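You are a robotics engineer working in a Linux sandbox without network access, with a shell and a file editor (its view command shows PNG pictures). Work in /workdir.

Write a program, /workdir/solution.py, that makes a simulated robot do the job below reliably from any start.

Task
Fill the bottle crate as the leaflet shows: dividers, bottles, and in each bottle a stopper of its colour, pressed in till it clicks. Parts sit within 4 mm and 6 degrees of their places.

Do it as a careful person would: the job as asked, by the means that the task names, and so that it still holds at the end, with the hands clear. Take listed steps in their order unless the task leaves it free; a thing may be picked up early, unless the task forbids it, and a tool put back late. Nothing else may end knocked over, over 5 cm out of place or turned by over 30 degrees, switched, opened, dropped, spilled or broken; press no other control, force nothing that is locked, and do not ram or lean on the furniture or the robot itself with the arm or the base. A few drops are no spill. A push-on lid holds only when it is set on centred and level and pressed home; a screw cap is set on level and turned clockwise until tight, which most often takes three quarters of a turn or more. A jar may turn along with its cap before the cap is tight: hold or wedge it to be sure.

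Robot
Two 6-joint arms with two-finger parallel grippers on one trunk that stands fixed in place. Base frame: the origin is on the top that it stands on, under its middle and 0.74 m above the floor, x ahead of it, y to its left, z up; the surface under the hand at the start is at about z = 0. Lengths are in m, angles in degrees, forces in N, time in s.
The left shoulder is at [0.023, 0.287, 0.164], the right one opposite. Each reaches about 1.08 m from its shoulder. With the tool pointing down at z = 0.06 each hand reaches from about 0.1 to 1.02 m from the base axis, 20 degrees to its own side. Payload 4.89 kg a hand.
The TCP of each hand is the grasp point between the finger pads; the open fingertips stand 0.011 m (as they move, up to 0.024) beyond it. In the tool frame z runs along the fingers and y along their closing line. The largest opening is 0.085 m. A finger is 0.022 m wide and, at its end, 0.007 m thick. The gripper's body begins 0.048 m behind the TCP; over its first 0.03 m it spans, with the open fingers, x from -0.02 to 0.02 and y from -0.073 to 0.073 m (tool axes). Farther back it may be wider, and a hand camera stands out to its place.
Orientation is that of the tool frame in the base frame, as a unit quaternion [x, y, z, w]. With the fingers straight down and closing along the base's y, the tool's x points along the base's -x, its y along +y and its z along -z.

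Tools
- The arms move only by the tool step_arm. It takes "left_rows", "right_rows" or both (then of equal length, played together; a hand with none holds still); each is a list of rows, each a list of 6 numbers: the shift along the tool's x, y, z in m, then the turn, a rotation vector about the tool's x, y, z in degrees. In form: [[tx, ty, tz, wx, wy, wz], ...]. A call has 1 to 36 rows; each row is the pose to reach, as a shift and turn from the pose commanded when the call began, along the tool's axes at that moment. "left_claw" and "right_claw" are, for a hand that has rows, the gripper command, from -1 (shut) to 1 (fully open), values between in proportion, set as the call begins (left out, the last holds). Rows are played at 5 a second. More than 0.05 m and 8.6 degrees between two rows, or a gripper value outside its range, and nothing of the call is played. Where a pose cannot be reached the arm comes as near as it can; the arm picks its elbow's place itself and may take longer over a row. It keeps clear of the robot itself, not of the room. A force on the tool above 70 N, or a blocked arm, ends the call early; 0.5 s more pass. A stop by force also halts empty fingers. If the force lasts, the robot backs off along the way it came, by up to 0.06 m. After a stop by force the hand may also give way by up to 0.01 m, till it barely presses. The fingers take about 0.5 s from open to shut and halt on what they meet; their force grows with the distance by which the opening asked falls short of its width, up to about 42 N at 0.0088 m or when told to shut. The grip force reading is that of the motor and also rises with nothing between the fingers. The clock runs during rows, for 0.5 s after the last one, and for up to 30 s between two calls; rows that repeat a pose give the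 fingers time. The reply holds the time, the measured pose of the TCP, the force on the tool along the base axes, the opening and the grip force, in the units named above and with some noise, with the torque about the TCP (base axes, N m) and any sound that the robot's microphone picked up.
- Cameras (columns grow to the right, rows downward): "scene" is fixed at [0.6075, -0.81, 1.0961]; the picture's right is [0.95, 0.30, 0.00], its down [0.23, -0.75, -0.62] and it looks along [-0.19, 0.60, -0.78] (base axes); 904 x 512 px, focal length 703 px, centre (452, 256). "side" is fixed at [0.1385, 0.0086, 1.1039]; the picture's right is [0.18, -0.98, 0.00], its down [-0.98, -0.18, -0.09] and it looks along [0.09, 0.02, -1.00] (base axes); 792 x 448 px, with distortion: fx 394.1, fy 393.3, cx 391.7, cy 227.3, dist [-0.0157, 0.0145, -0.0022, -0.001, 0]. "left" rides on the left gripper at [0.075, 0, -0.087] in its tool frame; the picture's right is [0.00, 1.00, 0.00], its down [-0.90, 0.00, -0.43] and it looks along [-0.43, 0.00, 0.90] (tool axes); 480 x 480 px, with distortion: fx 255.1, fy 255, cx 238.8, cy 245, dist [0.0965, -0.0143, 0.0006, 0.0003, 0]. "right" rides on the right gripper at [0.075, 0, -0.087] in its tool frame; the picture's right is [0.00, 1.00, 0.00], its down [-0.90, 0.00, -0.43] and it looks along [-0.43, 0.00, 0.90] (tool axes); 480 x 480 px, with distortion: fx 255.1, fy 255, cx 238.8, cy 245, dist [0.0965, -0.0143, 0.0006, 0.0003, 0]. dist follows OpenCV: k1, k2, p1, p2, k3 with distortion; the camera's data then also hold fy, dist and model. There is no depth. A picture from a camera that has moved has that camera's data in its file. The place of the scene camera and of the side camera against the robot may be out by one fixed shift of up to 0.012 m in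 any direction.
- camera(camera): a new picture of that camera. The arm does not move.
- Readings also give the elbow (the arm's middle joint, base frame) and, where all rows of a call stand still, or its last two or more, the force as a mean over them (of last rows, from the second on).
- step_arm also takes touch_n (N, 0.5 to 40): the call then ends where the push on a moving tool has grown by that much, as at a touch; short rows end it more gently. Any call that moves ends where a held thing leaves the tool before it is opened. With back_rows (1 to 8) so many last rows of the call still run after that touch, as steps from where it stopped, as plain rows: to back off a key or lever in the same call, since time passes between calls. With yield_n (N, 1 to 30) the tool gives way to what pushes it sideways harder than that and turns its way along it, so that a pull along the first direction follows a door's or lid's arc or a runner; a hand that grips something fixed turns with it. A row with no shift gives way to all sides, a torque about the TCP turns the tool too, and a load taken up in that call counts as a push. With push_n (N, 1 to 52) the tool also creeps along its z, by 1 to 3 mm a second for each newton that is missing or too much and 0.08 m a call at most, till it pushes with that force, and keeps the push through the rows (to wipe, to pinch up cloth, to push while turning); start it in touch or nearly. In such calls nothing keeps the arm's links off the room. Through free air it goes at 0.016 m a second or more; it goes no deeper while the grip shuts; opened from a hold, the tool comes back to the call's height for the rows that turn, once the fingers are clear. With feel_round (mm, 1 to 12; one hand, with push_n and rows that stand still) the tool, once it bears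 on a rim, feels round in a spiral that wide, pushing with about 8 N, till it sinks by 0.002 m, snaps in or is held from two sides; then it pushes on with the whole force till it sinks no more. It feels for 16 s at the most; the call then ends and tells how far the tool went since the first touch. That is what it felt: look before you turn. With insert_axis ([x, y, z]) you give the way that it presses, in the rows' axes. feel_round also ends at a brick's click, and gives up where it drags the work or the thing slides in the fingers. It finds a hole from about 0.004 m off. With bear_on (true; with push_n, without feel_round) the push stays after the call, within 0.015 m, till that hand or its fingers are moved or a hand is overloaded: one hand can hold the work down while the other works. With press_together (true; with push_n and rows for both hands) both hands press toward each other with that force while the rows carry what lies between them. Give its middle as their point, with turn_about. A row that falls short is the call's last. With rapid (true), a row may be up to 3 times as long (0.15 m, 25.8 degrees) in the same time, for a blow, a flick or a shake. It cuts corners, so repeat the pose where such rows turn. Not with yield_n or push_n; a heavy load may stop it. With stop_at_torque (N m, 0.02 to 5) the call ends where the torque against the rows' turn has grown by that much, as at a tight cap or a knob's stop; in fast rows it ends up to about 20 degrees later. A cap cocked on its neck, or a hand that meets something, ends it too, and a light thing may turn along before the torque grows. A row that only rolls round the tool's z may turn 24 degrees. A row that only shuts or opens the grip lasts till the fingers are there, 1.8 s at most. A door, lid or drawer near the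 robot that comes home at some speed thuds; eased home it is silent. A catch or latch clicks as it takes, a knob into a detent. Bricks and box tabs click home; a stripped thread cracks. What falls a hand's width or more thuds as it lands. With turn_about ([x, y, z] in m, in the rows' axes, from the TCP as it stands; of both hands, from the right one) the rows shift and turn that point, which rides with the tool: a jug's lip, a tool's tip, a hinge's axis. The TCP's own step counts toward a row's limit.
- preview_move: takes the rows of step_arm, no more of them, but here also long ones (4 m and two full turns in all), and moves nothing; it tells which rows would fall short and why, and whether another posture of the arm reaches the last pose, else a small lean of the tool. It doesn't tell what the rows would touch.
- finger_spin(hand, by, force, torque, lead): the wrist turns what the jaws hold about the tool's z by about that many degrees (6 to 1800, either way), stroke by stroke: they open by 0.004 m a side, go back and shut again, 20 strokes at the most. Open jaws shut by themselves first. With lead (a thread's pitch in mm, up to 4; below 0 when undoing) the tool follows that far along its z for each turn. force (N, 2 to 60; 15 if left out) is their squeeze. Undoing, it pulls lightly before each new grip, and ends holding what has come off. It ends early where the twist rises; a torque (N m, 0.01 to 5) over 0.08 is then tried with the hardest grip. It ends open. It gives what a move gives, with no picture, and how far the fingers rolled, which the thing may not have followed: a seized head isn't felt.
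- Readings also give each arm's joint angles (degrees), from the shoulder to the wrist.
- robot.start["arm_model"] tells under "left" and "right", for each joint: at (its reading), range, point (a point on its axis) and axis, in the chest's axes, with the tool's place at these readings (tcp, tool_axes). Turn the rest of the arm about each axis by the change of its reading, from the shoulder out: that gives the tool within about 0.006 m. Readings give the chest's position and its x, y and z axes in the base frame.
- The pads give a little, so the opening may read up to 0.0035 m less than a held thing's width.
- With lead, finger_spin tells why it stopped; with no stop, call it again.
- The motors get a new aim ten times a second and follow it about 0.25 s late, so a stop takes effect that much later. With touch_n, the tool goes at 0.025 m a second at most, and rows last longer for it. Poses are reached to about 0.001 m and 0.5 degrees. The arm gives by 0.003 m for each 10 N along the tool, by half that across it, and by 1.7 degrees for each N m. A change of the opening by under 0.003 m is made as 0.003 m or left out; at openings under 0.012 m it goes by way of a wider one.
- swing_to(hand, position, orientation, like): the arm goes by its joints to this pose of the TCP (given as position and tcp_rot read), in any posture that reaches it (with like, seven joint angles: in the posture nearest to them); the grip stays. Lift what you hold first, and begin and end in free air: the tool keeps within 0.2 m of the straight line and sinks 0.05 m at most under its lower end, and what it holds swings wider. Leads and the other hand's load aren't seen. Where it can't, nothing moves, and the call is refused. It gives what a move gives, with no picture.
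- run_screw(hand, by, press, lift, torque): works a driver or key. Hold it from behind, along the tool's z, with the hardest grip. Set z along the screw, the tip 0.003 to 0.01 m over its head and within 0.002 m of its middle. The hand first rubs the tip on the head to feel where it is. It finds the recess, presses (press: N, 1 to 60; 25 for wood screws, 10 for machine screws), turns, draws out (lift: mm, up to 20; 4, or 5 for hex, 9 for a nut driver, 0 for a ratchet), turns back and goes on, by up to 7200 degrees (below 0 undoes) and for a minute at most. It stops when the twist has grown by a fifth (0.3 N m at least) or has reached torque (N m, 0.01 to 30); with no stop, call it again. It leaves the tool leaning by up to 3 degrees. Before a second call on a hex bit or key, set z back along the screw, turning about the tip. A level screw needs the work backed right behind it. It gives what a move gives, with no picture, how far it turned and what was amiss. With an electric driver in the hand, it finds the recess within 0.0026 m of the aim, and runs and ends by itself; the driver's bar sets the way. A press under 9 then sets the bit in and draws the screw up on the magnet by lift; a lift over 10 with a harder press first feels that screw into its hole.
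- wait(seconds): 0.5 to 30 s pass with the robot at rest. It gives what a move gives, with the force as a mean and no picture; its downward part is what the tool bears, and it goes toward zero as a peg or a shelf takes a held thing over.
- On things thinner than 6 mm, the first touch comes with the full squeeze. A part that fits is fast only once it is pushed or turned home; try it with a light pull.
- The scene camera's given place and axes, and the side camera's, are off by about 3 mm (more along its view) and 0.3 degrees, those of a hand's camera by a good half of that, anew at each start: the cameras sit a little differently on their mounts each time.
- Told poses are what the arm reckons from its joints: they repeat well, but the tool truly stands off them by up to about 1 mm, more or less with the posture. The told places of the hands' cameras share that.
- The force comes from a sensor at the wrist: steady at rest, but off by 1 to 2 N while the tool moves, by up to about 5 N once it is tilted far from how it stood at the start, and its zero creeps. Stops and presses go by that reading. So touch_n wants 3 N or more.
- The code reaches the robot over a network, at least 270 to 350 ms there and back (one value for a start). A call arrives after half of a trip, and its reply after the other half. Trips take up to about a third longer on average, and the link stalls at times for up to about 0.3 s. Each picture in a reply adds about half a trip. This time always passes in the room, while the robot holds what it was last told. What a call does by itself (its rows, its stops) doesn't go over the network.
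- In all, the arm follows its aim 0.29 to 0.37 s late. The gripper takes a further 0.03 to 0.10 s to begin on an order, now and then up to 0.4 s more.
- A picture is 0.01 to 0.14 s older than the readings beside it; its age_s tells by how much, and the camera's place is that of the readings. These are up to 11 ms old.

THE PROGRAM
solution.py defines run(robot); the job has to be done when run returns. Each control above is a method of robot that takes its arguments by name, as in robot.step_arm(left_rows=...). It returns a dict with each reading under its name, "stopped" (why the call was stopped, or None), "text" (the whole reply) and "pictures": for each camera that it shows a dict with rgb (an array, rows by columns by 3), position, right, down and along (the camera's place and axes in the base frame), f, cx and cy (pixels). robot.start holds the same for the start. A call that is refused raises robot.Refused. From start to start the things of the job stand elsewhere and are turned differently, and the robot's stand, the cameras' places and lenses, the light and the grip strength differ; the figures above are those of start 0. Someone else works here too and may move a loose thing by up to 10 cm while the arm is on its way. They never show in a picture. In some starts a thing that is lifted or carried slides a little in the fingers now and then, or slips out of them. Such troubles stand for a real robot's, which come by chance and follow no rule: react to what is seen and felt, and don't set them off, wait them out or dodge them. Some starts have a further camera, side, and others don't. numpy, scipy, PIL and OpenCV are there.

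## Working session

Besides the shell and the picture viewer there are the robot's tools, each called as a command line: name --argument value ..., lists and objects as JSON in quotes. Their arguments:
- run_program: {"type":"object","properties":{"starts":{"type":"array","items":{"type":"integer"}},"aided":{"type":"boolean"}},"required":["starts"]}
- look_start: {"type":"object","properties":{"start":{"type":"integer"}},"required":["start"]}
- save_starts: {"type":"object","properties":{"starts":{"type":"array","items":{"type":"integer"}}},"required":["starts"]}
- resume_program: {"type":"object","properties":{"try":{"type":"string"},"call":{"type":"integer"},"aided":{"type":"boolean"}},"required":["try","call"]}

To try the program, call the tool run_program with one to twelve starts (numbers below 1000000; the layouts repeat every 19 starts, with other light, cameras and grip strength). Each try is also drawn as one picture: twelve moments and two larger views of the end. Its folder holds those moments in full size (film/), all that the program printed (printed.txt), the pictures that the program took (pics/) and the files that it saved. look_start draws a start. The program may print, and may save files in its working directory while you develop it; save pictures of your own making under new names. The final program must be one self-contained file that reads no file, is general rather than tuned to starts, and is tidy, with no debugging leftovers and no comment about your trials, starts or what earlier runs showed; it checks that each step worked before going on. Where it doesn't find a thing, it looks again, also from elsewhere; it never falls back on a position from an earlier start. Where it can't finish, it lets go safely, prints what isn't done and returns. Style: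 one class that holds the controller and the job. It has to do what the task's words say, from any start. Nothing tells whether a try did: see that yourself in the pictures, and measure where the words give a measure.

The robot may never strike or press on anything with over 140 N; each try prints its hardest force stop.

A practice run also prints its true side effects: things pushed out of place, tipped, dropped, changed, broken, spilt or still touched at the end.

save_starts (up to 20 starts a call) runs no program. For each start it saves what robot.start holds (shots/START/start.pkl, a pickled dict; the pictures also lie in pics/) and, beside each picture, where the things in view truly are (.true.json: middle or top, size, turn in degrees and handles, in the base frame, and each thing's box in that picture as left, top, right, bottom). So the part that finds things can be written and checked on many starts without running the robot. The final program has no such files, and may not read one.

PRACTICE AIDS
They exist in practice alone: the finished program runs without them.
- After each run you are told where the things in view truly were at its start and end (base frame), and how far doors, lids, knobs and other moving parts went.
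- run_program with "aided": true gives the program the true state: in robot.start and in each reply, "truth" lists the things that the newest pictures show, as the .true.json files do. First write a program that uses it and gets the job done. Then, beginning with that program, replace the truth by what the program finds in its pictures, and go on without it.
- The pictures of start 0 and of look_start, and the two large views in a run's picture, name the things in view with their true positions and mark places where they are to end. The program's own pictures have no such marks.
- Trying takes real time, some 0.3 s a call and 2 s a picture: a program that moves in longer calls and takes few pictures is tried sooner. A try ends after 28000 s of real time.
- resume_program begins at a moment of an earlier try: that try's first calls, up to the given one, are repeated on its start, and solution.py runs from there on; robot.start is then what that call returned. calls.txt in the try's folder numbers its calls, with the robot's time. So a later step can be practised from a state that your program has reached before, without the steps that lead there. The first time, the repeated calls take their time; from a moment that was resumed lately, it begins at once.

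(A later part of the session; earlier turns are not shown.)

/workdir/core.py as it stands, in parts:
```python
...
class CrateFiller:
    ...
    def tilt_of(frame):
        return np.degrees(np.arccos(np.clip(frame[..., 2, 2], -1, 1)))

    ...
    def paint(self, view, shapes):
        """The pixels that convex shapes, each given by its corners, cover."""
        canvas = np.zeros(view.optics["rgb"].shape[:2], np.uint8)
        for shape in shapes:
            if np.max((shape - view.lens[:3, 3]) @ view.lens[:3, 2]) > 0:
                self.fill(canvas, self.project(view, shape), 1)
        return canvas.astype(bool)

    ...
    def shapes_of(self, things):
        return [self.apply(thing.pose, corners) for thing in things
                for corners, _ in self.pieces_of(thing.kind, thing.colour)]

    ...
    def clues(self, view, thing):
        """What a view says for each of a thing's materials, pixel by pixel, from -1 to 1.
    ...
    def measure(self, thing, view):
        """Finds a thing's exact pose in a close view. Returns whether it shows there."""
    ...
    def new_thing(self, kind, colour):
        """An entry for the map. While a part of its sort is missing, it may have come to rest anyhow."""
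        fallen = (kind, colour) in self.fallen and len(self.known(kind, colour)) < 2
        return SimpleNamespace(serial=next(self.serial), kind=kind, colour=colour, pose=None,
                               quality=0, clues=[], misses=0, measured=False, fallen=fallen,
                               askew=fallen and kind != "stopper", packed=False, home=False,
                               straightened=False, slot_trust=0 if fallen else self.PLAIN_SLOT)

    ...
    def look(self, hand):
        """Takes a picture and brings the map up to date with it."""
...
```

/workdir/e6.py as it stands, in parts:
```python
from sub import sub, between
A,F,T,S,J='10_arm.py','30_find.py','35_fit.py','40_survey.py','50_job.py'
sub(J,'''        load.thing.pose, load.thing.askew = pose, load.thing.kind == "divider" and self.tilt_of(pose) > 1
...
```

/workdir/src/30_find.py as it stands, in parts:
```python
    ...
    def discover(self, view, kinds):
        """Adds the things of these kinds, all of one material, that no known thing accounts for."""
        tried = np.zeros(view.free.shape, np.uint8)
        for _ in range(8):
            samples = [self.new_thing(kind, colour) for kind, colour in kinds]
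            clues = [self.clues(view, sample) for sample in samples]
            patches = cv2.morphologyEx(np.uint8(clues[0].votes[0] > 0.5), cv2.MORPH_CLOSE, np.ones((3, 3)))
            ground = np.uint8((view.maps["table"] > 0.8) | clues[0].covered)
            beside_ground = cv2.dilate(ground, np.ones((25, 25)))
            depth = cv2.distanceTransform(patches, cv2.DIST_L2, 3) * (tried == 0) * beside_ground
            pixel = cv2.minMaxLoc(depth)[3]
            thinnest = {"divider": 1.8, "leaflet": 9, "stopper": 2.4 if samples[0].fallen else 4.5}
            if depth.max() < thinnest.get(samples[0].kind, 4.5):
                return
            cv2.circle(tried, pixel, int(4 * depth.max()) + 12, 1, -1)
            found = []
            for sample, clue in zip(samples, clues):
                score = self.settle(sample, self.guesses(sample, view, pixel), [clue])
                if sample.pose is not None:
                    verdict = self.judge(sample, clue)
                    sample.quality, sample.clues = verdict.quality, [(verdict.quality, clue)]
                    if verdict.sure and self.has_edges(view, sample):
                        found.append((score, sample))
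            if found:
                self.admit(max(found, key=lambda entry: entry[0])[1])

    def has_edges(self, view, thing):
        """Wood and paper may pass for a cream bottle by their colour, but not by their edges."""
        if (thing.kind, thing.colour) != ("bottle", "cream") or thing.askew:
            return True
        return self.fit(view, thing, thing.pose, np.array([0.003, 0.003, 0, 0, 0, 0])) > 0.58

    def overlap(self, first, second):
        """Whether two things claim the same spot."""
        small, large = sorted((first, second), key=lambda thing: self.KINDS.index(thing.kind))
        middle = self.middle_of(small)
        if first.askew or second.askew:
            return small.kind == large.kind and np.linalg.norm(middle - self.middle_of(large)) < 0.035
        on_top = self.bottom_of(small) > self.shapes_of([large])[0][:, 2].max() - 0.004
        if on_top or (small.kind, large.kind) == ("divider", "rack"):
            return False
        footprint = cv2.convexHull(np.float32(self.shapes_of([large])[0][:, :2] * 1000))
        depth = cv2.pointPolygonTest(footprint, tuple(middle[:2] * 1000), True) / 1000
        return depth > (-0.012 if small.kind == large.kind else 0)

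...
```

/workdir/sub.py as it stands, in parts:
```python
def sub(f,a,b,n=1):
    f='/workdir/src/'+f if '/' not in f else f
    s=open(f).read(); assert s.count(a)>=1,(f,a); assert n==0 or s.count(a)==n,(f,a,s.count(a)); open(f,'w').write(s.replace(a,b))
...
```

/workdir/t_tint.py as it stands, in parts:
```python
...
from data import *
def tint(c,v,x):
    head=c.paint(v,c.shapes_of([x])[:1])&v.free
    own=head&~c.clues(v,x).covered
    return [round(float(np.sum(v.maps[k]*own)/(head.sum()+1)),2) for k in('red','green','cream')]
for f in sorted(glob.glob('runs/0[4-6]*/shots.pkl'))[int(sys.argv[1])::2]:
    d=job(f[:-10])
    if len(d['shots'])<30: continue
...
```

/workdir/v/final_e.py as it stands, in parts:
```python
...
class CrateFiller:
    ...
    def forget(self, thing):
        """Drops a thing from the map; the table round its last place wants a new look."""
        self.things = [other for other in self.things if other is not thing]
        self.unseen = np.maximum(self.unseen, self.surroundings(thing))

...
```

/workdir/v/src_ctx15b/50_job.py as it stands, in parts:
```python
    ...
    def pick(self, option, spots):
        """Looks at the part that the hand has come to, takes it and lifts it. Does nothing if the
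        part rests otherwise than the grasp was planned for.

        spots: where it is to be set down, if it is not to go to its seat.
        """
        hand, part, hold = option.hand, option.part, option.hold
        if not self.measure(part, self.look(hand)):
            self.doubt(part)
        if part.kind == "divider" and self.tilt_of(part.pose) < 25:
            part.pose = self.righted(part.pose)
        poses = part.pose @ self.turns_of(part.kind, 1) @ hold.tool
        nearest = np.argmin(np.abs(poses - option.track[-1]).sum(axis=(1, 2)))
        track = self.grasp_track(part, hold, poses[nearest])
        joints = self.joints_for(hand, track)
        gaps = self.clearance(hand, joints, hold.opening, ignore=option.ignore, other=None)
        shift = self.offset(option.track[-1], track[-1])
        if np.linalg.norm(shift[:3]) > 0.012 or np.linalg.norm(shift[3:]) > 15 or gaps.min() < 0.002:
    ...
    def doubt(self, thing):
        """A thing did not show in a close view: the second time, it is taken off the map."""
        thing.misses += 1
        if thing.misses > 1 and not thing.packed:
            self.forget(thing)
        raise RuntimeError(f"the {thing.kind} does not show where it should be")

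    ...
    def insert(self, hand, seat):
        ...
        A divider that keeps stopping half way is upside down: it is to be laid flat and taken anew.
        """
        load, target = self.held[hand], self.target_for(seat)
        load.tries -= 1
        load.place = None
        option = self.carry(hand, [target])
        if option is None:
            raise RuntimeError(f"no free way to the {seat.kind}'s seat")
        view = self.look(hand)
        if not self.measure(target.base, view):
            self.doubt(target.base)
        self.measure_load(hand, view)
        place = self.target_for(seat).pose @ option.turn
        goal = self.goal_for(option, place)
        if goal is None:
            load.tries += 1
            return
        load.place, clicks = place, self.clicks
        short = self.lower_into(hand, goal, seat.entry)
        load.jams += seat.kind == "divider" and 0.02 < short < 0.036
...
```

```bash
cd /workdir && cat src/35_fit.py; cat t_gh2.py; cat data.py
```

```text
    # ------------------------------------------------------------------ measuring things by their edges

    @classmethod
    @functools.cache
    def edges_of(cls, kind):
        """Convex pieces whose outlines show as edges: the solid ones, and flat ones that face up."""
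        if kind == "bottle":
            rings = cls.BOTTLE_NECK[-1:], cls.BOTTLE_MOUTH, cls.BOTTLE_BODY[-1:]
            return ([cls.lathe(cls.BOTTLE_BODY), cls.lathe(cls.BOTTLE_NECK[1:])],
                    [cls.lathe(ring) for ring in rings])
        if kind == "stopper":
            return ([cls.lathe(cls.STOPPER_HEAD), cls.lathe(cls.STOPPER_SHANK)],
                    [cls.lathe(cls.STOPPER_HEAD[-1:])])
        if kind == "pads":
            return [], [np.array([(-z, side * y, 0.011) for y in cls.PAD_Y for z in cls.PAD_Z])
                        for side in (-1, 1)]
        size = getattr(cls, kind.upper())
        tops = [size, size - (2 * cls.CRATE_WALL, 2 * cls.CRATE_WALL, 0)]
        return [cls.box(size)], [cls.box(top, low=1) for top in tops[:1 + (kind == "crate")]]

    def edge_points(self, view, thing):
        """Points on the edges of a thing that the view shows, and the picture's normal at each."""
        eye = view.lens[:3, 3]
        solids, flats = ([self.apply(thing.pose, piece) for piece in pieces]
                         for pieces in self.edges_of(thing.kind))
        solids.sort(key=lambda piece: np.linalg.norm(piece.mean(axis=0) - eye))
        steepest = 0.95 if thing.kind == "stopper" else np.inf
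        flats = [piece for piece in flats
                 if 0.15 < self.unit(eye - piece.mean(axis=0)) @ thing.pose[:3, 2] < steepest]
        points, normals = [], []
        for index, piece in enumerate(flats + solids):
            local = (piece - eye) @ view.lens[:3, :3]
            flat = np.float32(local[:, :2] / np.maximum(local[:, 2:], 0.002))
            hull = cv2.convexHull(flat * 100, returnPoints=False).ravel()
            loop = piece[np.r_[hull, hull[0]]]
            way = np.r_[0, np.cumsum(np.linalg.norm(np.diff(loop, axis=0), axis=1))]
            marks = np.arange(0, way[-1], np.linalg.norm(piece.mean(axis=0) - eye) / 160)
            here, before, after = (np.transpose([np.interp(marks + step, way, axis, period=way[-1])
                                                 for axis in loop.T]) for step in (0, -0.0008, 0.0008))
            pixels = self.project(view, here)
            first = self.unit(pixels - self.project(view, before))
            second = self.unit(self.project(view, after) - pixels)
            hidden = ~view.free
            if index >= len(flats):
                hidden = hidden | self.paint(view, flats[:1] + solids[:index - len(flats)])
            clear = cv2.erode(np.uint8(~hidden), np.ones((5, 5)), borderValue=0)
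            shown = (self.sample(clear, pixels[None])[0] > 0.99) & (np.sum(first * second, 1) > 0.9)
            points.append(here[shown])
            normals.append(self.unit(first + second)[shown] @ [[0, -1], [1, 0]])
        points, normals = np.concatenate(points), np.concatenate(normals)
        sight = eye - points
        shares = np.linspace(0, 0.8, 40)[:, None, None]
        shown = self.room_at(points + shares * sight, [thing]).min(axis=0) > 0.001
        return points[shown], normals[shown]

    def edge_strength(self, view, pixels, normals, offsets):
        """How fast the colour changes across each edge point, at each offset along its normal."""
        grid = pixels[:, None] + offsets[:, None] * normals[:, None]
        along = normals[:, None, ::-1] * (1, -1)
        image = cv2.GaussianBlur(np.float32(view.rgb), (0, 0), 0.7)
        colours = np.mean([self.sample(image, grid + step * along) for step in (-1, 0, 1)], axis=0)
        change = np.gradient(colours, offsets, axis=1)
        change -= 0.6 * change.mean(axis=2, keepdims=True)
        return np.linalg.norm(change, axis=2) / (10 + np.sqrt(colours.mean(axis=(1, 2))))[:, None]

    def fit(self, view, thing, frame, spread):
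        """Moves a thing until its edges lie on those in a view. Returns the share that do.

        spread: how far it may be off, as shifts along and turns about the axes of frame.
        """
        def pose_at(steps):
            return self.displaced(frame, steps * spread) @ relative

        relative, steps, share = np.linalg.solve(frame, thing.pose), np.zeros(6), 0
        offsets = np.arange(-20, 20.1, 0.25)
        for search in (True, False, False):
            points, normals = self.edge_points(view, thing)
            if len(points) < 20:
                return 0
            pixels, own = self.project(view, points), self.apply(np.linalg.inv(thing.pose), points)
            slopes = np.transpose([np.sum((self.project(view, self.apply(pose_at(steps + nudge), own))
                                           - pixels) * normals, axis=1) for nudge in np.eye(6) / 50]) * 50
            weights = np.sum(slopes * np.linalg.solve(slopes.T @ slopes + np.eye(6), slopes.T).T, axis=1)
            weights = np.sqrt(weights / weights.mean())
            strength = self.edge_strength(view, pixels, normals, offsets)
            change = self.best_change(strength, offsets, slopes, weights) if search else np.zeros(6)
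            for width in (1.2, 0.8, 0.8) if search else (0.8, 0.6, 0.6):
                gaps, firmness = self.nearest_edges(strength, offsets, slopes @ change)
                trust = weights * firmness / (1 + (gaps / width) ** 2) ** 2
                change += np.linalg.solve(slopes.T * trust @ slopes + np.eye(6),
                                          slopes.T @ (trust * gaps) - steps - change)
            steps += change
            thing.pose = pose_at(steps)
            share = np.average(firmness * np.exp(-gaps ** 2 / 2), weights=weights)
        return share

    @staticmethod
    def nearest_edges(strength, offsets, expected):
        """For each point the way to the nearest clear edge, and from 0 to 1 how clear that is."""
        left, middle, right = strength[:, :-2], strength[:, 1:-1], strength[:, 2:]
        apart = offsets[1:-1] - expected[:, None]
        firmness = middle ** 2 / (middle ** 2 + 0.12 ** 2) * ((middle > left) & (middle >= right))
        pick = np.arange(len(expected)), np.argmax(firmness * np.exp(-apart ** 2 / 4), axis=1)
        fine = (right - left)[pick] / np.maximum((4 * middle - 2 * left - 2 * right)[pick], 1e-6)
        return apart[pick] + np.clip(fine, -0.5, 0.5) * (offsets[1] - offsets[0]), firmness[pick]

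    def best_change(self, strength, offsets, slopes, weights):
        """The change of pose, in spreads, that puts the most points on edges: a narrowing search."""
        sharp = strength - ndimage.uniform_filter1d(strength, 33, axis=1) / 2
        worth = sharp / (np.abs(sharp) + 0.2) * weights[:, None] / len(weights)
        best = np.zeros((1, 6))
        for blur, scatter in zip((6, 5, 4, 3, 2, 2, 1), 0.62 ** np.arange(7)):
            smooth = ndimage.gaussian_filter1d(worth, blur, axis=1)
            tries = np.resize(best, (1500, 6))
            fresh = self.random.normal(size=tries.shape) * scatter
            tries = np.r_[best, tries + fresh * (self.random.uniform(size=tries.shape) < 0.7)]
            columns = np.int32(np.clip((tries @ slopes.T - offsets[0]) * 4 + 0.5, 0, len(offsets) - 1))
            scores = smooth[np.arange(len(smooth)), columns].sum(axis=1) - 0.004 * np.sum(tries ** 2, 1)
            best = tries[np.argsort(-scores)[:25]]
        return best[0]

    def calibrate(self, view):
        """Finds how a camera truly sits on its hand, from the pads of the open fingers."""
        placed = view.tool @ self.pose(pitch=90)
        pads = SimpleNamespace(kind="pads", pose=placed)
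        bare = SimpleNamespace(**{**vars(view), "free": np.ones_like(view.free)})
        share = self.fit(bare, pads, view.tool, (0.003, 0.002, 0.003, 0, 0, 0.2))
        if share > self.mount_trust[view.hand]:
            self.mount_trust[view.hand] = share
            lens = placed @ np.linalg.solve(pads.pose, view.lens)
            self.mount[view.hand] = np.linalg.solve(view.tool, lens)
            vars(view).update(vars(self.view_from(view.hand, self.joints(view.hand), view.tool)))

    def rests_near(self, view, thing):
        """The ways in which a part may rest on a level top with its middle on the same line of sight.

        From low down they look much alike for a stopper, so one that has been measured keeps its way.
        """
        eye, middle = view.lens[:3, 3], self.middle_of(thing)
        own = self.apply(np.linalg.inv(thing.pose), middle)
        ground = self.ground_under(middle) * (middle[2] > 0.027)
        rests = self.resting_poses(thing.kind, ground)
        if thing.kind == "divider" and ground != self.RACK[2]:
            rests[0] = self.pose((0, 0, ground))
        if thing.kind == "stopper":
            if thing.measured and self.unit(eye - middle)[2] < 0.4:
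                rests = [min(rests, key=lambda rest: np.abs(rest - thing.pose)[2, 2:].sum())]
            poses = [self.pose(yaw=self.yaw_of(thing.pose) + yaw) @ rest for rest in rests
                     for yaw in (range(0, 360, 30) if 1 < self.tilt_of(rest) < 179 else [0])]
        else:
            turns = self.turns_of(thing.kind, 3)
            poses = np.concatenate([self.pose(yaw=yaw) @ rest @ turns
                                    for rest in rests for yaw in range(0, 360, 2)])
            poses = [poses[np.argmax(np.sum(poses[:, :3, :3] * thing.pose[:3, :3], axis=(1, 2)))]]
        for pose in poses:
            at = self.apply(pose, own)
            pose[:2, 3] += (eye + (middle - eye) * (at[2] - eye[2]) / (middle[2] - eye[2]) - at)[:2]
        return poses

    def measure(self, thing, view):
        """Finds a thing's exact pose in a close view. Returns whether it shows there."""
        if thing not in self.things:
            return False
        before, loose_stopper = thing.pose, thing.kind == "stopper" and not thing.packed
        rise = 0.0015 * (thing.kind == "crate" or thing.packed and thing.kind != "bottle")
        level = np.array([0.004, 0.004, rise, 0, 0, 12 if loose_stopper else 3])
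        starts = [(pose, level) for pose in (self.rests_near(view, thing) if loose_stopper or thing.askew
                                             else [before])]
        if thing.askew:
            starts.append((before, np.repeat([0.003, 2.5], 3)))
        shares, poses = [], []
        for start, spread in starts:
            thing.pose = start
            shares.append(self.fit(view, thing, self.pose(self.middle_of(thing)), spread))
            poses.append(self.raised(thing.pose, (start[2, 3] - thing.pose[2, 3]) * (spread is level)))
        best, clues = 0, []
        if len(starts) > 1:
            clues = [self.clues(view, thing)] + [clue for _, clue in thing.clues]
            support = self.support(thing, np.array(poses), clues)
            if thing.askew and np.linalg.norm(self.offset(poses[0], poses[-1])[3:]) < 15:
                support[-1] = support[0]
            freedom = np.array([spread is not level for _, spread in starts])
            best = np.argmax(shares + 0.6 * support / max(support.max(), 1) - 0.08 * freedom)
        thing.measured = shares[best] > (0.65 if thing.kind == "divider" else 0.48)
        thing.pose, thing.misses = (poses[best], 0) if thing.measured else (before, thing.misses)
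        if thing.measured:
            self.orient(thing, before, clues[:1])
        self.follow_crate()
        return thing.measured

    def measure_load(self, hand, view):
        """Finds how the held part sits in the fingers: it may have slid down and turned in them.

        The further a guess is from how the part was taken, the better it has to fit.
        """
        load, best = self.held[hand], 0.5
        pivot = self.pose(self.apply(view.tool, (0, 0, 0.012)), self.yaw_of(view.tool))
        across, turn = (0.0008, 2) if load.thing.kind == "stopper" else (0.002, 4)
        firm, loose = (across, 0.001, 0.0012, 0.4, 0.5, 0.4), (across, 0.001, 0.003, 0.4, turn, 0.4)
        taken = view.tool @ load.grip
        guesses = (0, firm, 0), (0, loose, 0.04), (0.009, loose, 0.1), (0.018, loose, 0.1)
        for slide, spread, handicap in guesses:
            load.thing.pose = self.raised(taken, -slide)
            share = self.fit(view, load.thing, pivot, spread) - handicap
            risen = (load.thing.pose @ np.linalg.solve(taken, pivot) - pivot)[2, 3]
            if share > best and risen < 0.0025:
                best, load.grip = share, np.linalg.solve(view.tool, load.thing.pose)
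        load.thing.pose = view.tool @ load.grip
"""cream stoppers found per view, with all loose ones taken off the map and the leaflet a little off"""
import glob,pickle,numpy as np,core,re,sys,time
from data import *
rng=np.random.default_rng(0); n=0
for f in sorted(glob.glob('runs/0[4-6]*/shots.pkl'))[int(sys.argv[1])::2]:
    d=job(f[:-10])
    if len(d['shots'])<30: continue
    T=[t for r in [d['start']]+d['shots'] for t in r.get('truth') or []]
    L=[t for t in T if t['name']=='leaflet']; S=np.array([t['centre'] for t in T if t['name']=='cream stopper'])
    if not L: continue
    c=filler(d); P=c.pose((*L[0]['centre'][:2],0),L[0]['yaw'])
    for i in range(len(d['shots'])-1):
        sh=dict(d['shots'][i]); sh['things']=[x for x in d['shots'][i+1]['things'] if x[:2]!=('stopper','cream') or x[2][2,3]>0.1]
        if sh['held'] and sh['held'][0] not in [x[3] for x in sh['things']]: continue
        noise=rng.normal(size=3)
        if not any(x[0]=='leaflet' for x in sh['things']): continue
        if i%2 and i>12: continue
        v=restore(c,sh); c.table_edges=np.array([[-.03,-.75],[.78,.6]]); c.chart(v)
        for x in c.known('leaflet'): x.pose=P@c.pose((*(noise[:2]*.008),0),noise[2]*2)
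        base=list(c.things); c.random=np.random.default_rng(i); c.discover(v,[('stopper','cream')])
        for x in c.things:
            if x not in base:
                m=c.apply(x.pose,(0,0,.015)); real=np.linalg.norm(S-m,axis=1).min()<.035
                own=np.abs(np.linalg.solve(P,x.pose)[:2,3])-(.21,.093)
                print(f[5:-10],i,'real' if real else 'ghost','%.0f'%(own.max()*1e3),m.round(2).tolist(),flush=True)
                if not real and n<8 and len(sys.argv)>2:
                    n+=1; im=overlay(c,v,[x]+c.known('leaflet')); cv2.imwrite(f'v/gh{sys.argv[1]}_{n}.png',zoom(im,c.project(v,m),120,2)[0])
import pickle,glob,re,numpy as np,cv2
def runs():
    out={}
    for f in sorted(glob.glob('runs/00[57]_start*/shots.pkl')):
        out[int(re.search(r'start(\d+)',f).group(1))]=f
    return dict(sorted(out.items()))
def load(s): return pickle.load(open(runs()[s],'rb'))
def alltruth(d):
    T={}
    for r in [d['start']]+d['shots']:
        for t in r['truth']:
            if not any(u['name']==t['name'] and np.linalg.norm(np.subtract(u['centre'],t['centre']))<.01 for u in T.values()): T[len(T)]=t
    return list(T.values())
def bgr(p): return np.ascontiguousarray(p['rgb'][...,::-1])
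from types import SimpleNamespace
def filler(d,cls=None):
    import core
    c=(cls or core.CrateFiller)(SimpleNamespace(start=d['start']))
    for h in c.HANDS:
        v=c.view_from(h,c.joints(h),c.measured(h)); v.rgb=d['start']['pictures'][h]['rgb']; c.calibrate(v)
    return c
def mkview(c,sh):
    c.state=sh['state']; h=sh['hand']; p=sh['pic']
    v=c.view_from(h,c.joints(h),c.lens_pose(p)@np.linalg.inv(c.told_mount[h])); v.rgb=p['rgb']; return v
PAL={'table':(50,50,70),'divider':(0,110,255),'wood':(255,120,0),'paper':(150,150,150),'red':(0,0,255),'green':(0,220,0),'cream':(255,255,255)}
def classimg(v):
    im=np.zeros(v.rgb.shape,np.float32)
    for k,col in PAL.items():
        m=v.maps[k][...,None]; im=im*(1-m)+m*np.array(col)
    im[~v.free]*=0.3
    return np.uint8(im)
def compare(c,T):
    """matches things with truth: returns list of (name, err mm, tilt pair), missing, ghosts"""
    out=[];miss=[];used=[]
    for t in T:
        w=t['name'].split(); kind=w[-1]; col=w[0] if kind in('bottle','stopper') else None
        C=[x for x in c.known(kind,col) if x not in used]
        d=[np.array(t['centre'])-c.apply(x.pose,[0,0,t['size'][2]/2]) for x in C]
        n=[np.linalg.norm(v) for v in d]
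        if C and min(n)<(0.08 if kind=='leaflet' else 0.03):
            i=int(np.argmin(n)); x=C[i]; used.append(x)
            out.append((kind,col,np.round(-d[i]*1e3,1),round(float((c.yaw_of(x.pose)-t['yaw']+90)%180-90),1),int(round(c.tilt_of(x.pose))),t['tilt'],x))
        else: miss.append((t['name'],t['centre'][:2]))
    return out,miss,[(x.kind,x.colour,np.round(x.pose[:2,3],2).tolist(),int(c.tilt_of(x.pose))) for x in c.things if x not in used]
def overlay(c,v,things=None):
    im=np.ascontiguousarray(np.uint8(255*(v.rgb[...,::-1]/255)**0.8))
    for x in things or c.things:
        for sh in c.shapes_of([x]):
            if np.max((sh-v.lens[:3,3])@v.lens[:3,2])>0:
                cv2.polylines(im,[cv2.convexHull(np.int32(np.clip(c.project(v,sh),-3000,3000)*16))],True,(255,255,0) if x.kind!='stopper' else (255,0,255),1,cv2.LINE_AA,4)
    return im
def job(path):
    """full-job recording with pictures attached"""
    d=pickle.load(open(path+'/shots.pkl','rb')); files=[f for f in sorted(glob.glob(path+'/pics/*.png')) if not f.split('/')[-1].startswith('000')]
    for sh,f in zip(d['shots'],files): sh['pic']['rgb']=cv2.imread(f)[...,::-1].copy(); sh['file']=f
    return d
def restore(c,sh):
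    """puts the recorded map into a filler; returns the view"""
    c.things=[]
    for kind,col,P,serial in sh['things']: x=c.new_thing(kind,col); x.pose=P.copy(); x.serial=serial; c.things.append(x)
    c.held=dict.fromkeys(c.HANDS); h=sh['hand']
    v=mkview(c,sh)
    if sh['held']:
        x=[t for t in c.things if t.serial==sh['held'][0]][0]; c.held[h]=SimpleNamespace(thing=x,grip=sh['held'][1].copy(),width=c.opening(h)); x.pose=v.tool@c.held[h].grip
    for x in c.things:
        x.packed=x.kind in('divider','bottle','stopper') and x not in c.loads() and any(np.all(np.abs(np.linalg.solve(k.pose,x.pose)[:2,3])<c.CRATE[:2]/2) for k in c.known('crate'))
    for k in c.known('crate'): c.crate_frame=k.pose
    c.classify(v); c.chart(v); return v
def zoom(im,centre,w,s):
    x,y=np.clip(np.int32(centre)-w//2,0,np.array(im.shape[1::-1])-w); return cv2.resize(im[y:y+w,x:x+w],None,fx=s,fy=s,interpolation=cv2.INTER_CUBIC),np.array([x,y])
```

```bash
cd /workdir && export OMP_NUM_THREADS=1 && python3 - <<'E'
from sub import *
sub('30_find.py','''        """Whether two things claim the same spot."""''','''        """Whether two things claim the same spot. The leaflet's corner may pass for a cream stopper."""''')
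sub('30_find.py','''        return depth > (-0.012 if small.kind == large.kind else 0)''','''        corner = (small.kind, small.colour, large.kind) == ("stopper", "cream", "leaflet") and not small.fallen
        return depth > (-0.012 if small.kind == large.kind else -0.025 * corner)''')
E
awk 'length>110' src/[0-8]*.py; ./mk >/dev/null; cp v/final_e.py solution.py; time bash gh2
```

```text
        corner = (small.kind, small.colour, large.kind) == ("stopper", "cream", "leaflet") and not small.fallen
ghost far 8
real far 694
real	2m58.587s
user	5m12.556s
sys	0m2.556s
```

```bash
cd /workdir && export OMP_NUM_THREADS=1 && python3 - <<'E'
from sub import *
sub('30_find.py','''        corner = (small.kind, small.colour, large.kind) == ("stopper", "cream", "leaflet") and not small.fallen
        return depth > (-0.012 if small.kind == large.kind else -0.025 * corner)''','''        corner = (small.colour, small.kind, large.kind) == ("cream", "stopper", "leaflet")
        return depth > (-0.012 if small.kind == large.kind else -0.025 * (corner and not small.fallen))''')
E
cat v/l0.txt v/l1.txt | grep ghost; ls v/*tint* v/t?.txt 2>/dev/null
```

```text
049_start90 50 ghost 63 [0.66, 0.31, 0.01]
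045_start84 22 ghost 316 [0.25, -0.14, 0.02]
045_start84 48 ghost 316 [0.25, -0.14, 0.02]
049_start89 12 ghost 157 [0.4, -0.17, 0.02]
049_start89 16 ghost 157 [0.4, -0.17, 0.02]
049_start89 34 ghost 317 [0.54, -0.41, 0.02]
049_start89 36 ghost 312 [0.53, -0.4, 0.01]
049_start89 38 ghost 316 [0.53, -0.41, 0.02]
```

```bash
cd /workdir && export OMP_NUM_THREADS=1 && ./mk >/dev/null; cp v/final_e.py solution.py; (python3 t_tint.py 0 > v/t0.txt & python3 t_tint.py 1 > v/t1.txt; wait); cat v/t0.txt v/t1.txt | awk '{print $1,$2}' | sort | uniq -c; echo; cat v/t0.txt v/t1.txt | grep -v "^found cream" | grep ^found; echo; cat v/t0.txt v/t1.txt | grep "^close green" | sort -k4 -n | head -12;  cat v/t0.txt v/t1.txt | grep "^close red" | sort -k3 -n | head -12; cat v/t0.txt v/t1.txt | grep "^close cream" | sort -k4 -n | tail -4;cat v/t0.txt v/t1.txt | grep "^close cream" | sort -k3 -n | tail -4; cat v/t0.txt v/t1.txt | grep "^close none"
```

```text
     77 close cream
     65 close green
      5 close none
     74 close red
    769 found cream
      7 found green
     18 found none

found none 0.0 0.0 0.8 040_start66 8
found green 0.0 0.32 0.6 042_start59 0
found none 0.0 0.0 0.83 045_start83 0
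found none 0.0 0.0 0.52 064_start71 38
found green 0.0 0.33 0.6 040_start59 0
found green 0.0 0.26 0.61 044_start78 0
found none 0.0 0.0 0.96 044_start80 40
found none 0.0 0.0 0.97 044_start80 52
found none 0.0 0.0 0.99 044_start80 54
found none 0.0 0.0 0.99 044_start80 56
found none 0.0 0.0 0.93 044_start80 56
found none 0.0 0.0 0.99 044_start80 58
found none 0.0 0.0 0.99 044_start80 62
found none 0.0 0.0 0.93 044_start80 66
found none 0.0 0.0 0.97 044_start80 66
found green 0.0 0.36 0.57 045_start84 22
found green 0.0 0.35 0.53 045_start84 48
found none 0.0 0.0 0.87 049_start100 0
found green 0.0 0.34 0.57 049_start89 12
found green 0.0 0.22 0.59 049_start89 16
found none 0.0 0.0 0.88 049_start89 34
found none 0.0 0.0 0.71 049_start89 34
found none 0.0 0.0 0.74 049_start89 36
found none 0.0 0.0 0.66 049_start89 36
found none 0.0 0.0 0.41 049_start89 38

close green 0.0 0.0 0.0 049_start100 57
close green 0.0 0.0 0.0 049_start100 62
close green 0.0 0.0 0.0 049_start103 71
close green 0.0 0.0 0.0 049_start103 76
close green 0.0 0.0 0.0 049_start103 77
close green 0.0 0.0 0.0 049_start89 91
close green 0.0 0.0 0.0 049_start90 60
close green 0.0 0.0 0.0 049_start90 65
close green 0.0 0.0 0.0 064_start71 83
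close green 0.0 0.0 0.0 064_start72 50
close green 0.0 0.0 0.0 064_start89 64
close green 0.0 0.0 0.0 064_start89 65
close red 0.0 0.0 0.0 049_start100 47
close red 0.0 0.0 0.0 049_start100 52
close red 0.0 0.0 0.0 049_start103 53
close red 0.0 0.0 0.0 049_start103 61
close red 0.0 0.0 0.0 049_start89 65
close red 0.0 0.0 0.0 049_start89 83
close red 0.0 0.0 0.0 049_start90 49
close red 0.0 0.0 0.0 049_start90 54
close red 0.0 0.0 0.0 049_start90 55
close red 0.0 0.0 0.0 064_start72 45
close red 0.0 0.0 0.0 064_start89 44
close red 0.0 0.0 0.0 064_start89 50
close cream 0.0 0.0 1.0 045_start81 41
close cream 0.0 0.0 1.0 045_start85 32
close cream 0.0 0.0 1.0 045_start86 32
close cream 0.0 0.0 1.0 049_start103 38
close cream 0.0 0.0 1.0 045_start81 41
close cream 0.0 0.0 1.0 045_start85 32
close cream 0.0 0.0 1.0 045_start86 32
close cream 0.0 0.0 1.0 049_start103 38
close none 0.0 0.0 0.54 064_start71 39
close none 0.0 0.0 0.96 049_start89 35
close none 0.0 0.0 0.76 049_start89 37
close none 0.0 0.0 0.41 049_start89 38
close none 0.0 0.0 0.0 049_start89 73
```

```bash
cd /workdir && export OMP_NUM_THREADS=1 && python3 - <<'E'
import re
s=open('t_tint.py').read()
a=s.index('def tint'); b=s.index('for f in')
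s=s[:a]+'''def tint(c,v,x):
    head=c.paint(v,c.shapes_of([x])[:1]); was=x.colour; x.colour='cream'
    r=[round(float(np.sum(c.clues(v,c.new_thing('stopper',k)).votes[0][head]>0.5)/(head.sum()+1)),2) for k in('red','green','cream')]
    x.colour=was
    return r+[was]
'''+s[b:]
open('t_tint.py','w').write(s)
E
(python3 t_tint.py 0 > v/t0.txt & python3 t_tint.py 1 > v/t1.txt; wait); cat v/t0.txt v/t1.txt > v/t.txt; grep "^found green\|^found red" v/t.txt; for w in found close; do echo $w; grep "^$w cream" v/t.txt | sort -k4 -n | tail -3; grep "^$w cream" v/t.txt | sort -k3 -n | tail -3; done;  grep "^close green" v/t.txt | sort -k4 -n | head -5;  grep "^close red" v/t.txt | sort -k3 -n | head -5; grep ^close v/t.txt | awk '{print $2,$6}' | sort | uniq -c
```

```text
found green 0.0 0.32 0.0 cream 042_start59 0
found green 0.0 0.33 0.0 cream 040_start59 0
found green 0.0 0.26 0.0 cream 044_start78 0
found green 0.0 0.36 0.0 cream 045_start84 22
found green 0.0 0.34 0.0 cream 045_start84 48
found green 0.0 0.34 0.0 cream 049_start89 12
found green 0.0 0.27 0.0 cream 049_start89 16
found
found cream 0.0 0.0 0.0 cream 067_start130 4
found cream 0.0 0.0 0.0 cream 067_start130 5
found cream 0.0 0.0 0.0 cream 067_start130 7
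found cream 0.0 0.0 0.0 cream 067_start130 4
found cream 0.0 0.0 0.0 cream 067_start130 5
found cream 0.0 0.0 0.0 cream 067_start130 7
close
close cream 0.0 0.0 0.0 cream 067_start130 32
close cream 0.0 0.0 0.0 cream 067_start130 35
close cream 0.0 0.0 0.0 cream 067_start130 36
close cream 0.0 0.0 0.0 cream 067_start130 32
close cream 0.0 0.0 0.0 cream 067_start130 35
close cream 0.0 0.0 0.0 cream 067_start130 36
close green 0.0 0.62 0.0 green 064_start89 55
close green 0.0 0.69 0.0 green 064_start89 66
close green 0.0 0.76 0.0 green 064_start89 67
close green 0.0 0.77 0.0 green 064_start89 59
close green 0.0 0.77 0.0 green 064_start89 64
close red 0.0 0.0 0.0 red 049_start103 61
close red 0.42 0.0 0.0 red 049_start89 65
close red 0.67 0.0 0.0 red 049_start89 83
close red 0.7 0.0 0.0 red 040_start66 43
close red 0.74 0.0 0.0 red 045_start85 41
     77 cream cream
     65 green green
      4 none cream
      1 none red
     74 red red
```

```bash
cd /workdir && export OMP_NUM_THREADS=1 && python3 - <<'E'
from sub import *
sub('30_find.py','''                    if verdict.sure and self.has_edges(view, sample):''','''                    if verdict.sure and self.has_edges(view, sample) and not self.tinted(view, sample):''')
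sub('30_find.py','''    def overlap(self, first, second):''','''    def tinted(self, view, thing):
        """Whether red or green shows in what is taken for a cream stopper: glare may pale the rest."""
        if (thing.kind, thing.colour) != ("stopper", "cream"):
            return False
        head = self.paint(view, self.shapes_of([thing])[:1])
        clues = (self.clues(view, self.new_thing("stopper", colour)) for colour in self.COLUMNS[1:])
        return any(np.sum(clue.votes[0][head] > 0.5) > 0.12 * head.sum() for clue in clues)

    def overlap(self, first, second):''')
sub('50_job.py','''        if not self.measure(part, self.look(hand)):
            self.doubt(part)
        if part.kind == "divider" and self.tilt_of(part.pose) < 25:''','''        view = self.look(hand)
        if not self.measure(part, view) or self.tinted(view, part):
            self.doubt(part)
        if part.kind == "divider" and self.tilt_of(part.pose) < 25:''')
E
grep -n "misses" src/[0-8]*.py
```

```text
src/35_fit.py:186:        thing.pose, thing.misses = (poses[best], 0) if thing.measured else (before, thing.misses)
src/40_survey.py:8:                               quality=0, clues=[], misses=0, measured=False, fallen=fallen,
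src/40_survey.py:118:                thing.misses += 1
src/40_survey.py:119:                if thing.misses > 4 and thing in self.things and self.vague(thing):
src/50_job.py:165:        thing.misses += 1
src/50_job.py:166:        if thing.misses > 1 and not thing.packed:
```

```bash
cd /workdir && export OMP_NUM_THREADS=1 && python3 - <<'E'
from sub import *
sub('50_job.py','''        if not self.measure(part, view) or self.tinted(view, part):
            self.doubt(part)''','''        if self.tinted(view, part):
            self.forget(part)
        if not self.measure(part, view):
            self.doubt(part)''')
E
./mk; cp solution.py v/final_f.py; rm -rf v/src_ctx16; cp -r src v/src_ctx16; cp v/final_e.py solution.py; awk 'length>110' v/final_f.py; wc -l v/final_f.py; grep -n "^class\|^def\|^import\|^from" v/final_f.py; python3 -m pyflakes v/final_f.py 2>&1 | head; time bash gh2
```

```text
2112 v/final_f.py
2:import collections
3:import functools
4:import itertools
5:import re
6:from types import SimpleNamespace
8:import cv2
9:import numpy as np
10:from scipy import ndimage
11:from scipy.optimize import least_squares
12:from scipy.spatial.transform import Rotation
15:class CrateFiller:
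2111:def run(robot):
python3.13: No module named pyflakes
ghost far 4
real far 694
real	2m21.768s
user	4m17.261s
sys	0m1.599s
```

```bash
cd /workdir && cat src/10_arm.py | sed -n 1,250p
```

```text
    # ------------------------------------------------------------------ kinematics

    def joints_for(self, hand, poses):
        """Joint angles (elbow up) for a stack of tool poses; NaN where out of reach."""
        poses = np.reshape(poses, (-1, 4, 4))
        mirror = self.mirror[hand]
        tool_x, tool_z = poses[:, :3, 0] * mirror, poses[:, :3, 2] * mirror
        wrist = (poses[:, :3, 3] - self.foot[hand]) * mirror - self.WRIST_TO_TCP * tool_z
        with np.errstate(invalid="ignore"):
            pan = (np.arctan2(wrist[:, 1], wrist[:, 0])
                   - np.arcsin(self.WRIST_SIDE / np.hypot(wrist[:, 0], wrist[:, 1])))
            out = np.c_[np.cos(pan), np.sin(pan), 0 * pan]
            side = np.c_[-np.sin(pan), np.cos(pan), 0 * pan]
            link = np.cross(tool_z, side)
            link /= np.linalg.norm(link, axis=1, keepdims=True)
            end = wrist - self.WRIST_LINK * link
            far, high = np.sum(end * out, 1), end[:, 2] - self.SHOULDER_HEIGHT
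            upper, fore = self.UPPER_ARM, self.FOREARM
            elbow = np.arccos((far ** 2 + high ** 2 - upper ** 2 - fore ** 2) / (2 * upper * fore))
            lift = np.arctan2(far, high) - np.arctan2(fore * np.sin(elbow),
                                                      upper + fore * np.cos(elbow))
            bend = lift + elbow - np.arctan2(-link[:, 2], np.sum(link * out, 1))
            swing = np.arccos(np.sum(tool_z * side, 1))
            roll = np.arctan2(np.sum(tool_x * np.cross(link, tool_z), 1), -np.sum(tool_x * link, 1))
            joints = np.degrees(np.c_[pan, lift, elbow, bend, swing, roll])
            low, high = self.joint_range[hand]
            usable = np.all((joints > low + 3) & (joints < high - 3), axis=1)
            usable &= (np.abs(joints[:, 2] - 80) < 68) & (np.abs(joints[:, 4] - 90) < 68)
        joints[~usable] = np.nan
        return joints

    def skeleton(self, hand, joints):
        """Tool poses, and the links as (start, end, radius), for a stack of joint angles."""
        pan, lift, elbow, bend, swing, roll = np.radians(np.reshape(joints, (-1, 6))).T[..., None]
        mirror, up = self.mirror[hand], np.array([0, 0, 1.0])
        out = np.c_[np.cos(pan), np.sin(pan), 0 * pan] * mirror
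        side = np.c_[-np.sin(pan), np.cos(pan), 0 * pan] * mirror
        foot = self.foot[hand] + 0 * out
        shoulder = foot + self.SHOULDER_HEIGHT * up
        knee = shoulder + self.UPPER_ARM * (np.sin(lift) * out + np.cos(lift) * up)
        end = knee + self.FOREARM * (np.sin(lift + elbow) * out + np.cos(lift + elbow) * up)
        pitch = lift + elbow - bend
        link = np.cos(pitch) * out - np.sin(pitch) * up
        below = -np.sin(pitch) * out - np.cos(pitch) * up
        tool_z = np.sin(swing) * below + np.cos(swing) * side
        across = np.sin(swing) * side - np.cos(swing) * below
        tool_x = np.sin(roll) * across - np.cos(roll) * link
        corner = end + self.WRIST_SIDE * side
        wrist = corner + self.WRIST_LINK * link
        poses = np.tile(np.eye(4), (len(out), 1, 1))
        poses[:, :3] = np.stack([tool_x, np.cross(tool_z, tool_x), tool_z,
                                 wrist + self.WRIST_TO_TCP * tool_z], axis=2)
        links = [(foot + 0.03 * up, shoulder, 0.068),
                 (shoulder, shoulder + 0.138 * side, 0.082),
                 (shoulder + 0.138 * side, knee + 0.138 * side, 0.055),
                 (knee + 0.02 * side, knee + 0.15 * side, 0.064),
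                 (knee + 0.007 * side, end + 0.007 * side, 0.069),
                 (end, corner, 0.047),
                 (corner - 0.02 * link, wrist, 0.047),
                 (wrist - 0.02 * tool_z, wrist + 0.1 * tool_z, 0.045)]
        return poses, links

    def measured(self, hand):
        frame = self.pose(self.state[hand + "_position"])
        frame[:3, :3] = Rotation.from_quat(self.state[hand + "_tcp_rot"]).as_matrix()
        return frame

    def joints(self, hand):
        return np.delete(self.state[hand + "_joint angles"], 2).astype(float)

    def opening(self, hand):
        return self.state[hand + "_gripper_width"]

    @staticmethod
    def fingertip(opening):
        """How far the fingertips stand beyond the TCP at this opening."""
        return 0.024 - 0.057 * (1 - np.sqrt(1 - ((opening / 2 - 0.005) / 0.057) ** 2))

    # ------------------------------------------------------------------ clearance

    @classmethod
    def gripper_spheres(cls, opening):
        """The gripper with its camera as rows of x, y, z and radius, in the tool frame."""
        tip, half = cls.fingertip(opening), opening / 2
        spheres = [(0, 0, z, 0.04) for z in (-0.105, -0.135)]
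        spheres += [(0, y, -0.071, 0.024) for y in (-0.02, 0, 0.02)]
        spheres += [(0.08, y, -0.094, 0.021) for y in (-0.012, 0.012)]
        spheres += [(-0.044, y, z, 0.02) for y in (-0.015, 0.015) for z in (-0.087, -0.108)]
        for s in (-1, 1):
            spheres += [(x, s * (half + r), tip - z, r) for x in (-0.0075, 0, 0.0075)
                        for z, r in ((0.0035, 0.004), (0.011, 0.0048), (0.02, 0.006), (0.03, 0.007))]
            spheres += [(x, s * (half + y), tip - 0.046, 0.012)
                        for x in (-0.008, 0.008) for y in (0.008, 0.021)]
            spheres += [(0, s * (half / 2 + 0.035), tip / 2 - 0.058, 0.02),
                        (0, s * 0.053, -0.085, 0.02)]
        return np.array(spheres)

    @staticmethod
    def part_spheres(thing):
        """A part as spheres in its own frame."""
        if thing.kind == "bottle":
            return np.array([(0, 0, z, 0.025) for z in (0.025, 0.05, 0.07, 0.09)]
                            + [(x, y, 0.008, 0.008) for x in (-0.012, 0.012) for y in (-0.012, 0.012)]
                            + [(0, 0, 0.137, 0.016)])
        if thing.kind == "stopper":
            return np.array([(0, 0, 0.009, 0.009), (0, 0, 0.02, 0.015)])
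        return np.array([(x, 0, z, 0.004) for x in np.linspace(-0.06, 0.06, 7)
                         for z in (0.004, 0.032, 0.06)])

    def solids_of(self, thing):
        """A thing as rounded boxes: (frame, half sizes, radius)."""
        def box(size):
            return [(thing.pose @ self.pose((0, 0, size[2] / 2)), size / 2, 0)]

        def rod(low, high, radius):
            return thing.pose @ self.pose((0, 0, (low + high) / 2)), (0, 0, (high - low) / 2), radius

        if thing.kind == "bottle":
            return [rod(0.015, 0.09, 0.026), rod(0.11, 0.144, 0.016)]
        if thing.kind == "stopper":
            return [rod(0.009, 0.015, 0.009),
                    (thing.pose @ self.pose((0, 0, 0.022)), (0.005, 0.005, 0), 0.0105)]
        if thing.kind == "leaflet":
            length, depth, height = self.LEAFLET
            slope = self.pose((0, 0, height / 2), 90, -np.degrees(np.arctan2(height, depth)))
            return [(thing.pose @ slope, (np.hypot(depth, height) / 2, length / 2, 0), 0.004),
                    (thing.pose @ self.pose((0, depth / 4, 0.06)), (length / 2, depth / 4, 0.06), 0)]
        return box({"crate": self.CRATE, "divider": self.DIVIDER,
                    "rack": self.RACK, "block": self.BLOCK}[thing.kind])

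    def fixed_solids(self):
        """The mast between the two arms: its foot, its plate, its leaning rod and its head."""
        return [(self.pose((0, 0, 0.02)), (0.02, 0.02, 0.03), 0.035),
                (self.pose((-0.02, 0, 0.1)), (0.092, 0.03, 0.017), 0.003),
                (self.pose((-0.107, 0, 0.55), 0, -13.4), (0, 0, 0.47), 0.028),
                (self.pose((-0.13, 0, 0.9)), (0, 0, 0.2), 0.12)]

    def arm_spheres(self, hand, joints, opening, load=None):
        """Spheres that cover the links and those that cover gripper and load, and the links."""
        poses, links = self.skeleton(hand, joints)
        body = []
        for start, end, radius in links[1:]:
            count = int(np.linalg.norm(end[0] - start[0]) / 0.045) + 2
            centres = np.linspace(start, end, count, axis=1)
            body.append(np.dstack([centres, np.full(centres.shape[:2], radius + 0.002)]))
        local = self.gripper_spheres(opening)
        if load is not None:
            carried = self.part_spheres(load.thing)
            local = np.r_[local, np.c_[self.apply(load.grip, carried[:, :3]), carried[:, 3]]]
        centres = local[:, :3] @ poses[:, :3, :3].transpose(0, 2, 1) + poses[:, None, :3, 3]
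        tool = np.dstack([centres, np.broadcast_to(local[:, 3], centres.shape[:2])])
        return np.concatenate(body, axis=1), tool, links

    def arm_extent(self, hand):
        body, tool, _ = self.arm_spheres(hand, self.joints(hand), self.opening(hand))
        spheres = np.r_[body[0], tool[0]]
        return np.max(spheres[:, :2] + spheres[:, 3:], axis=0)

    @staticmethod
    def gap_to_link(spheres, start, end, radius):
        """For each posture the smallest gap between its spheres and a link."""
        along = (end - start)[:, None]
        rel = spheres[..., :3] - start[:, None]
        share = np.clip(np.sum(rel * along, -1) / np.sum(along ** 2, -1), 0, 1)
        gaps = np.linalg.norm(rel - share[..., None] * along, axis=-1) - spheres[..., 3]
        return gaps.min(axis=1) - radius

    def room_at(self, points, ignore=()):
        """The distance from each point to the nearest thing."""
        solids = self.fixed_solids()
        for thing in self.things:
            if thing not in ignore:
                solids += self.solids_of(thing)
        return self.gap_to(points, solids)

    @staticmethod
    def gap_to(points, solids):
        """The distance from each point to the nearest of some rounded boxes."""
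        room = np.full(points.shape[:-1], np.inf)
        for frame, half, radius in solids:
            outside = np.maximum(np.abs((points - frame[:3, 3]) @ frame[:3, :3]) - half, 0)
            room = np.minimum(room, np.sqrt(np.einsum("...k,...k->...", outside, outside)) - radius)
        return room

    def clearance(self, hand, joints, opening=None, load=None, ignore=(), other=True):
        """The smallest gap to anything, for a stack of joint angles; -1 where out of reach.

        other: True for the other arm as it stands, its joint angles, or None for its foot alone.
        """
        joints = np.reshape(joints, (-1, 6))
        result = np.full(len(joints), -1.0)
        usable = ~np.isnan(joints[:, 0])
        if not usable.any():
            return result
        opening = self.opening(hand) if opening is None else opening
        body, tool, links = self.arm_spheres(hand, joints[usable], opening, load)
        spheres = np.concatenate([body, tool], axis=1)
        centres, radii = spheres[..., :3], spheres[..., 3]
        gaps = [np.min(self.walls - centres[..., :2] - radii[..., None], axis=(1, 2)),
                np.min(centres[..., 2] - radii, axis=1) + 0.008]
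        gaps.append(np.min(self.room_at(centres, (*ignore, load and load.thing)) - radii, axis=1))
        front = np.concatenate([body[:, -8:], tool], axis=1)
        gaps += [self.gap_to_link(front, *link) - 0.016 for link in links[:3]]
        gaps += [self.gap_to_link(tool, start, end, 0.051) for start, end, _ in links[4:6]]
        second = self.other(hand)
        frames, far_links = self.skeleton(second, self.joints(second) if other is True or other is None
                                          else other)
        tcp, axis = frames[:, :3, 3], frames[:, :3, 2]
        far_links.append((tcp - 0.03 * axis, tcp - 0.09 * axis, 0.1))
        if self.held[second]:
            far_links.append((tcp, (frames @ self.held[second].grip)[:, :3, 3], 0.035))
        gaps += [self.gap_to_link(spheres, *link) - 0.012
                 for link in far_links[:1 if other is None else None]]
        result[usable] = np.min(gaps, axis=0)
        return result

    def can_swing(self, hand, pans, load=None):
        """Which of these angles the shoulder gets to without sweeping through a tall thing."""
        every = np.arange(-180, 181)
        start, end, radius = self.skeleton(hand, every[:, None] * np.eye(6)[0])[1][1]
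        room = self.room_at(np.linspace(start, end, 8), [load and load.thing]).min(axis=0) - radius
        now = self.joints(hand)[0]
        blocked = every[room < min(0.006, np.interp(now, every, room) - 0.001)]
        low, high = max(blocked[blocked < now], default=-180), min(blocked[blocked > now], default=180)
        return (pans > low) & (pans < high)

    def other(self, hand):
        return self.HANDS[1 - self.HANDS.index(hand)]

    # ------------------------------------------------------------------ paths

    @staticmethod
    def joint_line(start, end, step=2.0):
        span = np.max(np.abs(end - start) * [1, 1, 1, 0.5, 0.5, 0.25])
        return np.linspace(start, end, int(span / step) + 2)

    def find_path(self, hand, start, goal, **scene):
        """Corners of a free path in joint space, or None. A bottle stays upright on it."""
        load = scene.get("load")
        ends = self.clearance(hand, [start, goal], **scene)
        if ends[1] < 0:
            return None
        needs = np.minimum(ends - 0.002, 0.02)

        def free(a, b):
            line = self.joint_line(a, b)
            poses = self.skeleton(hand, line)[0]
            usable = np.all(np.abs(self.joints_for(hand, poses) - line) < 1, axis=1)
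            if not usable[-1] or not usable[np.argmax(usable):].all():
                return False
```

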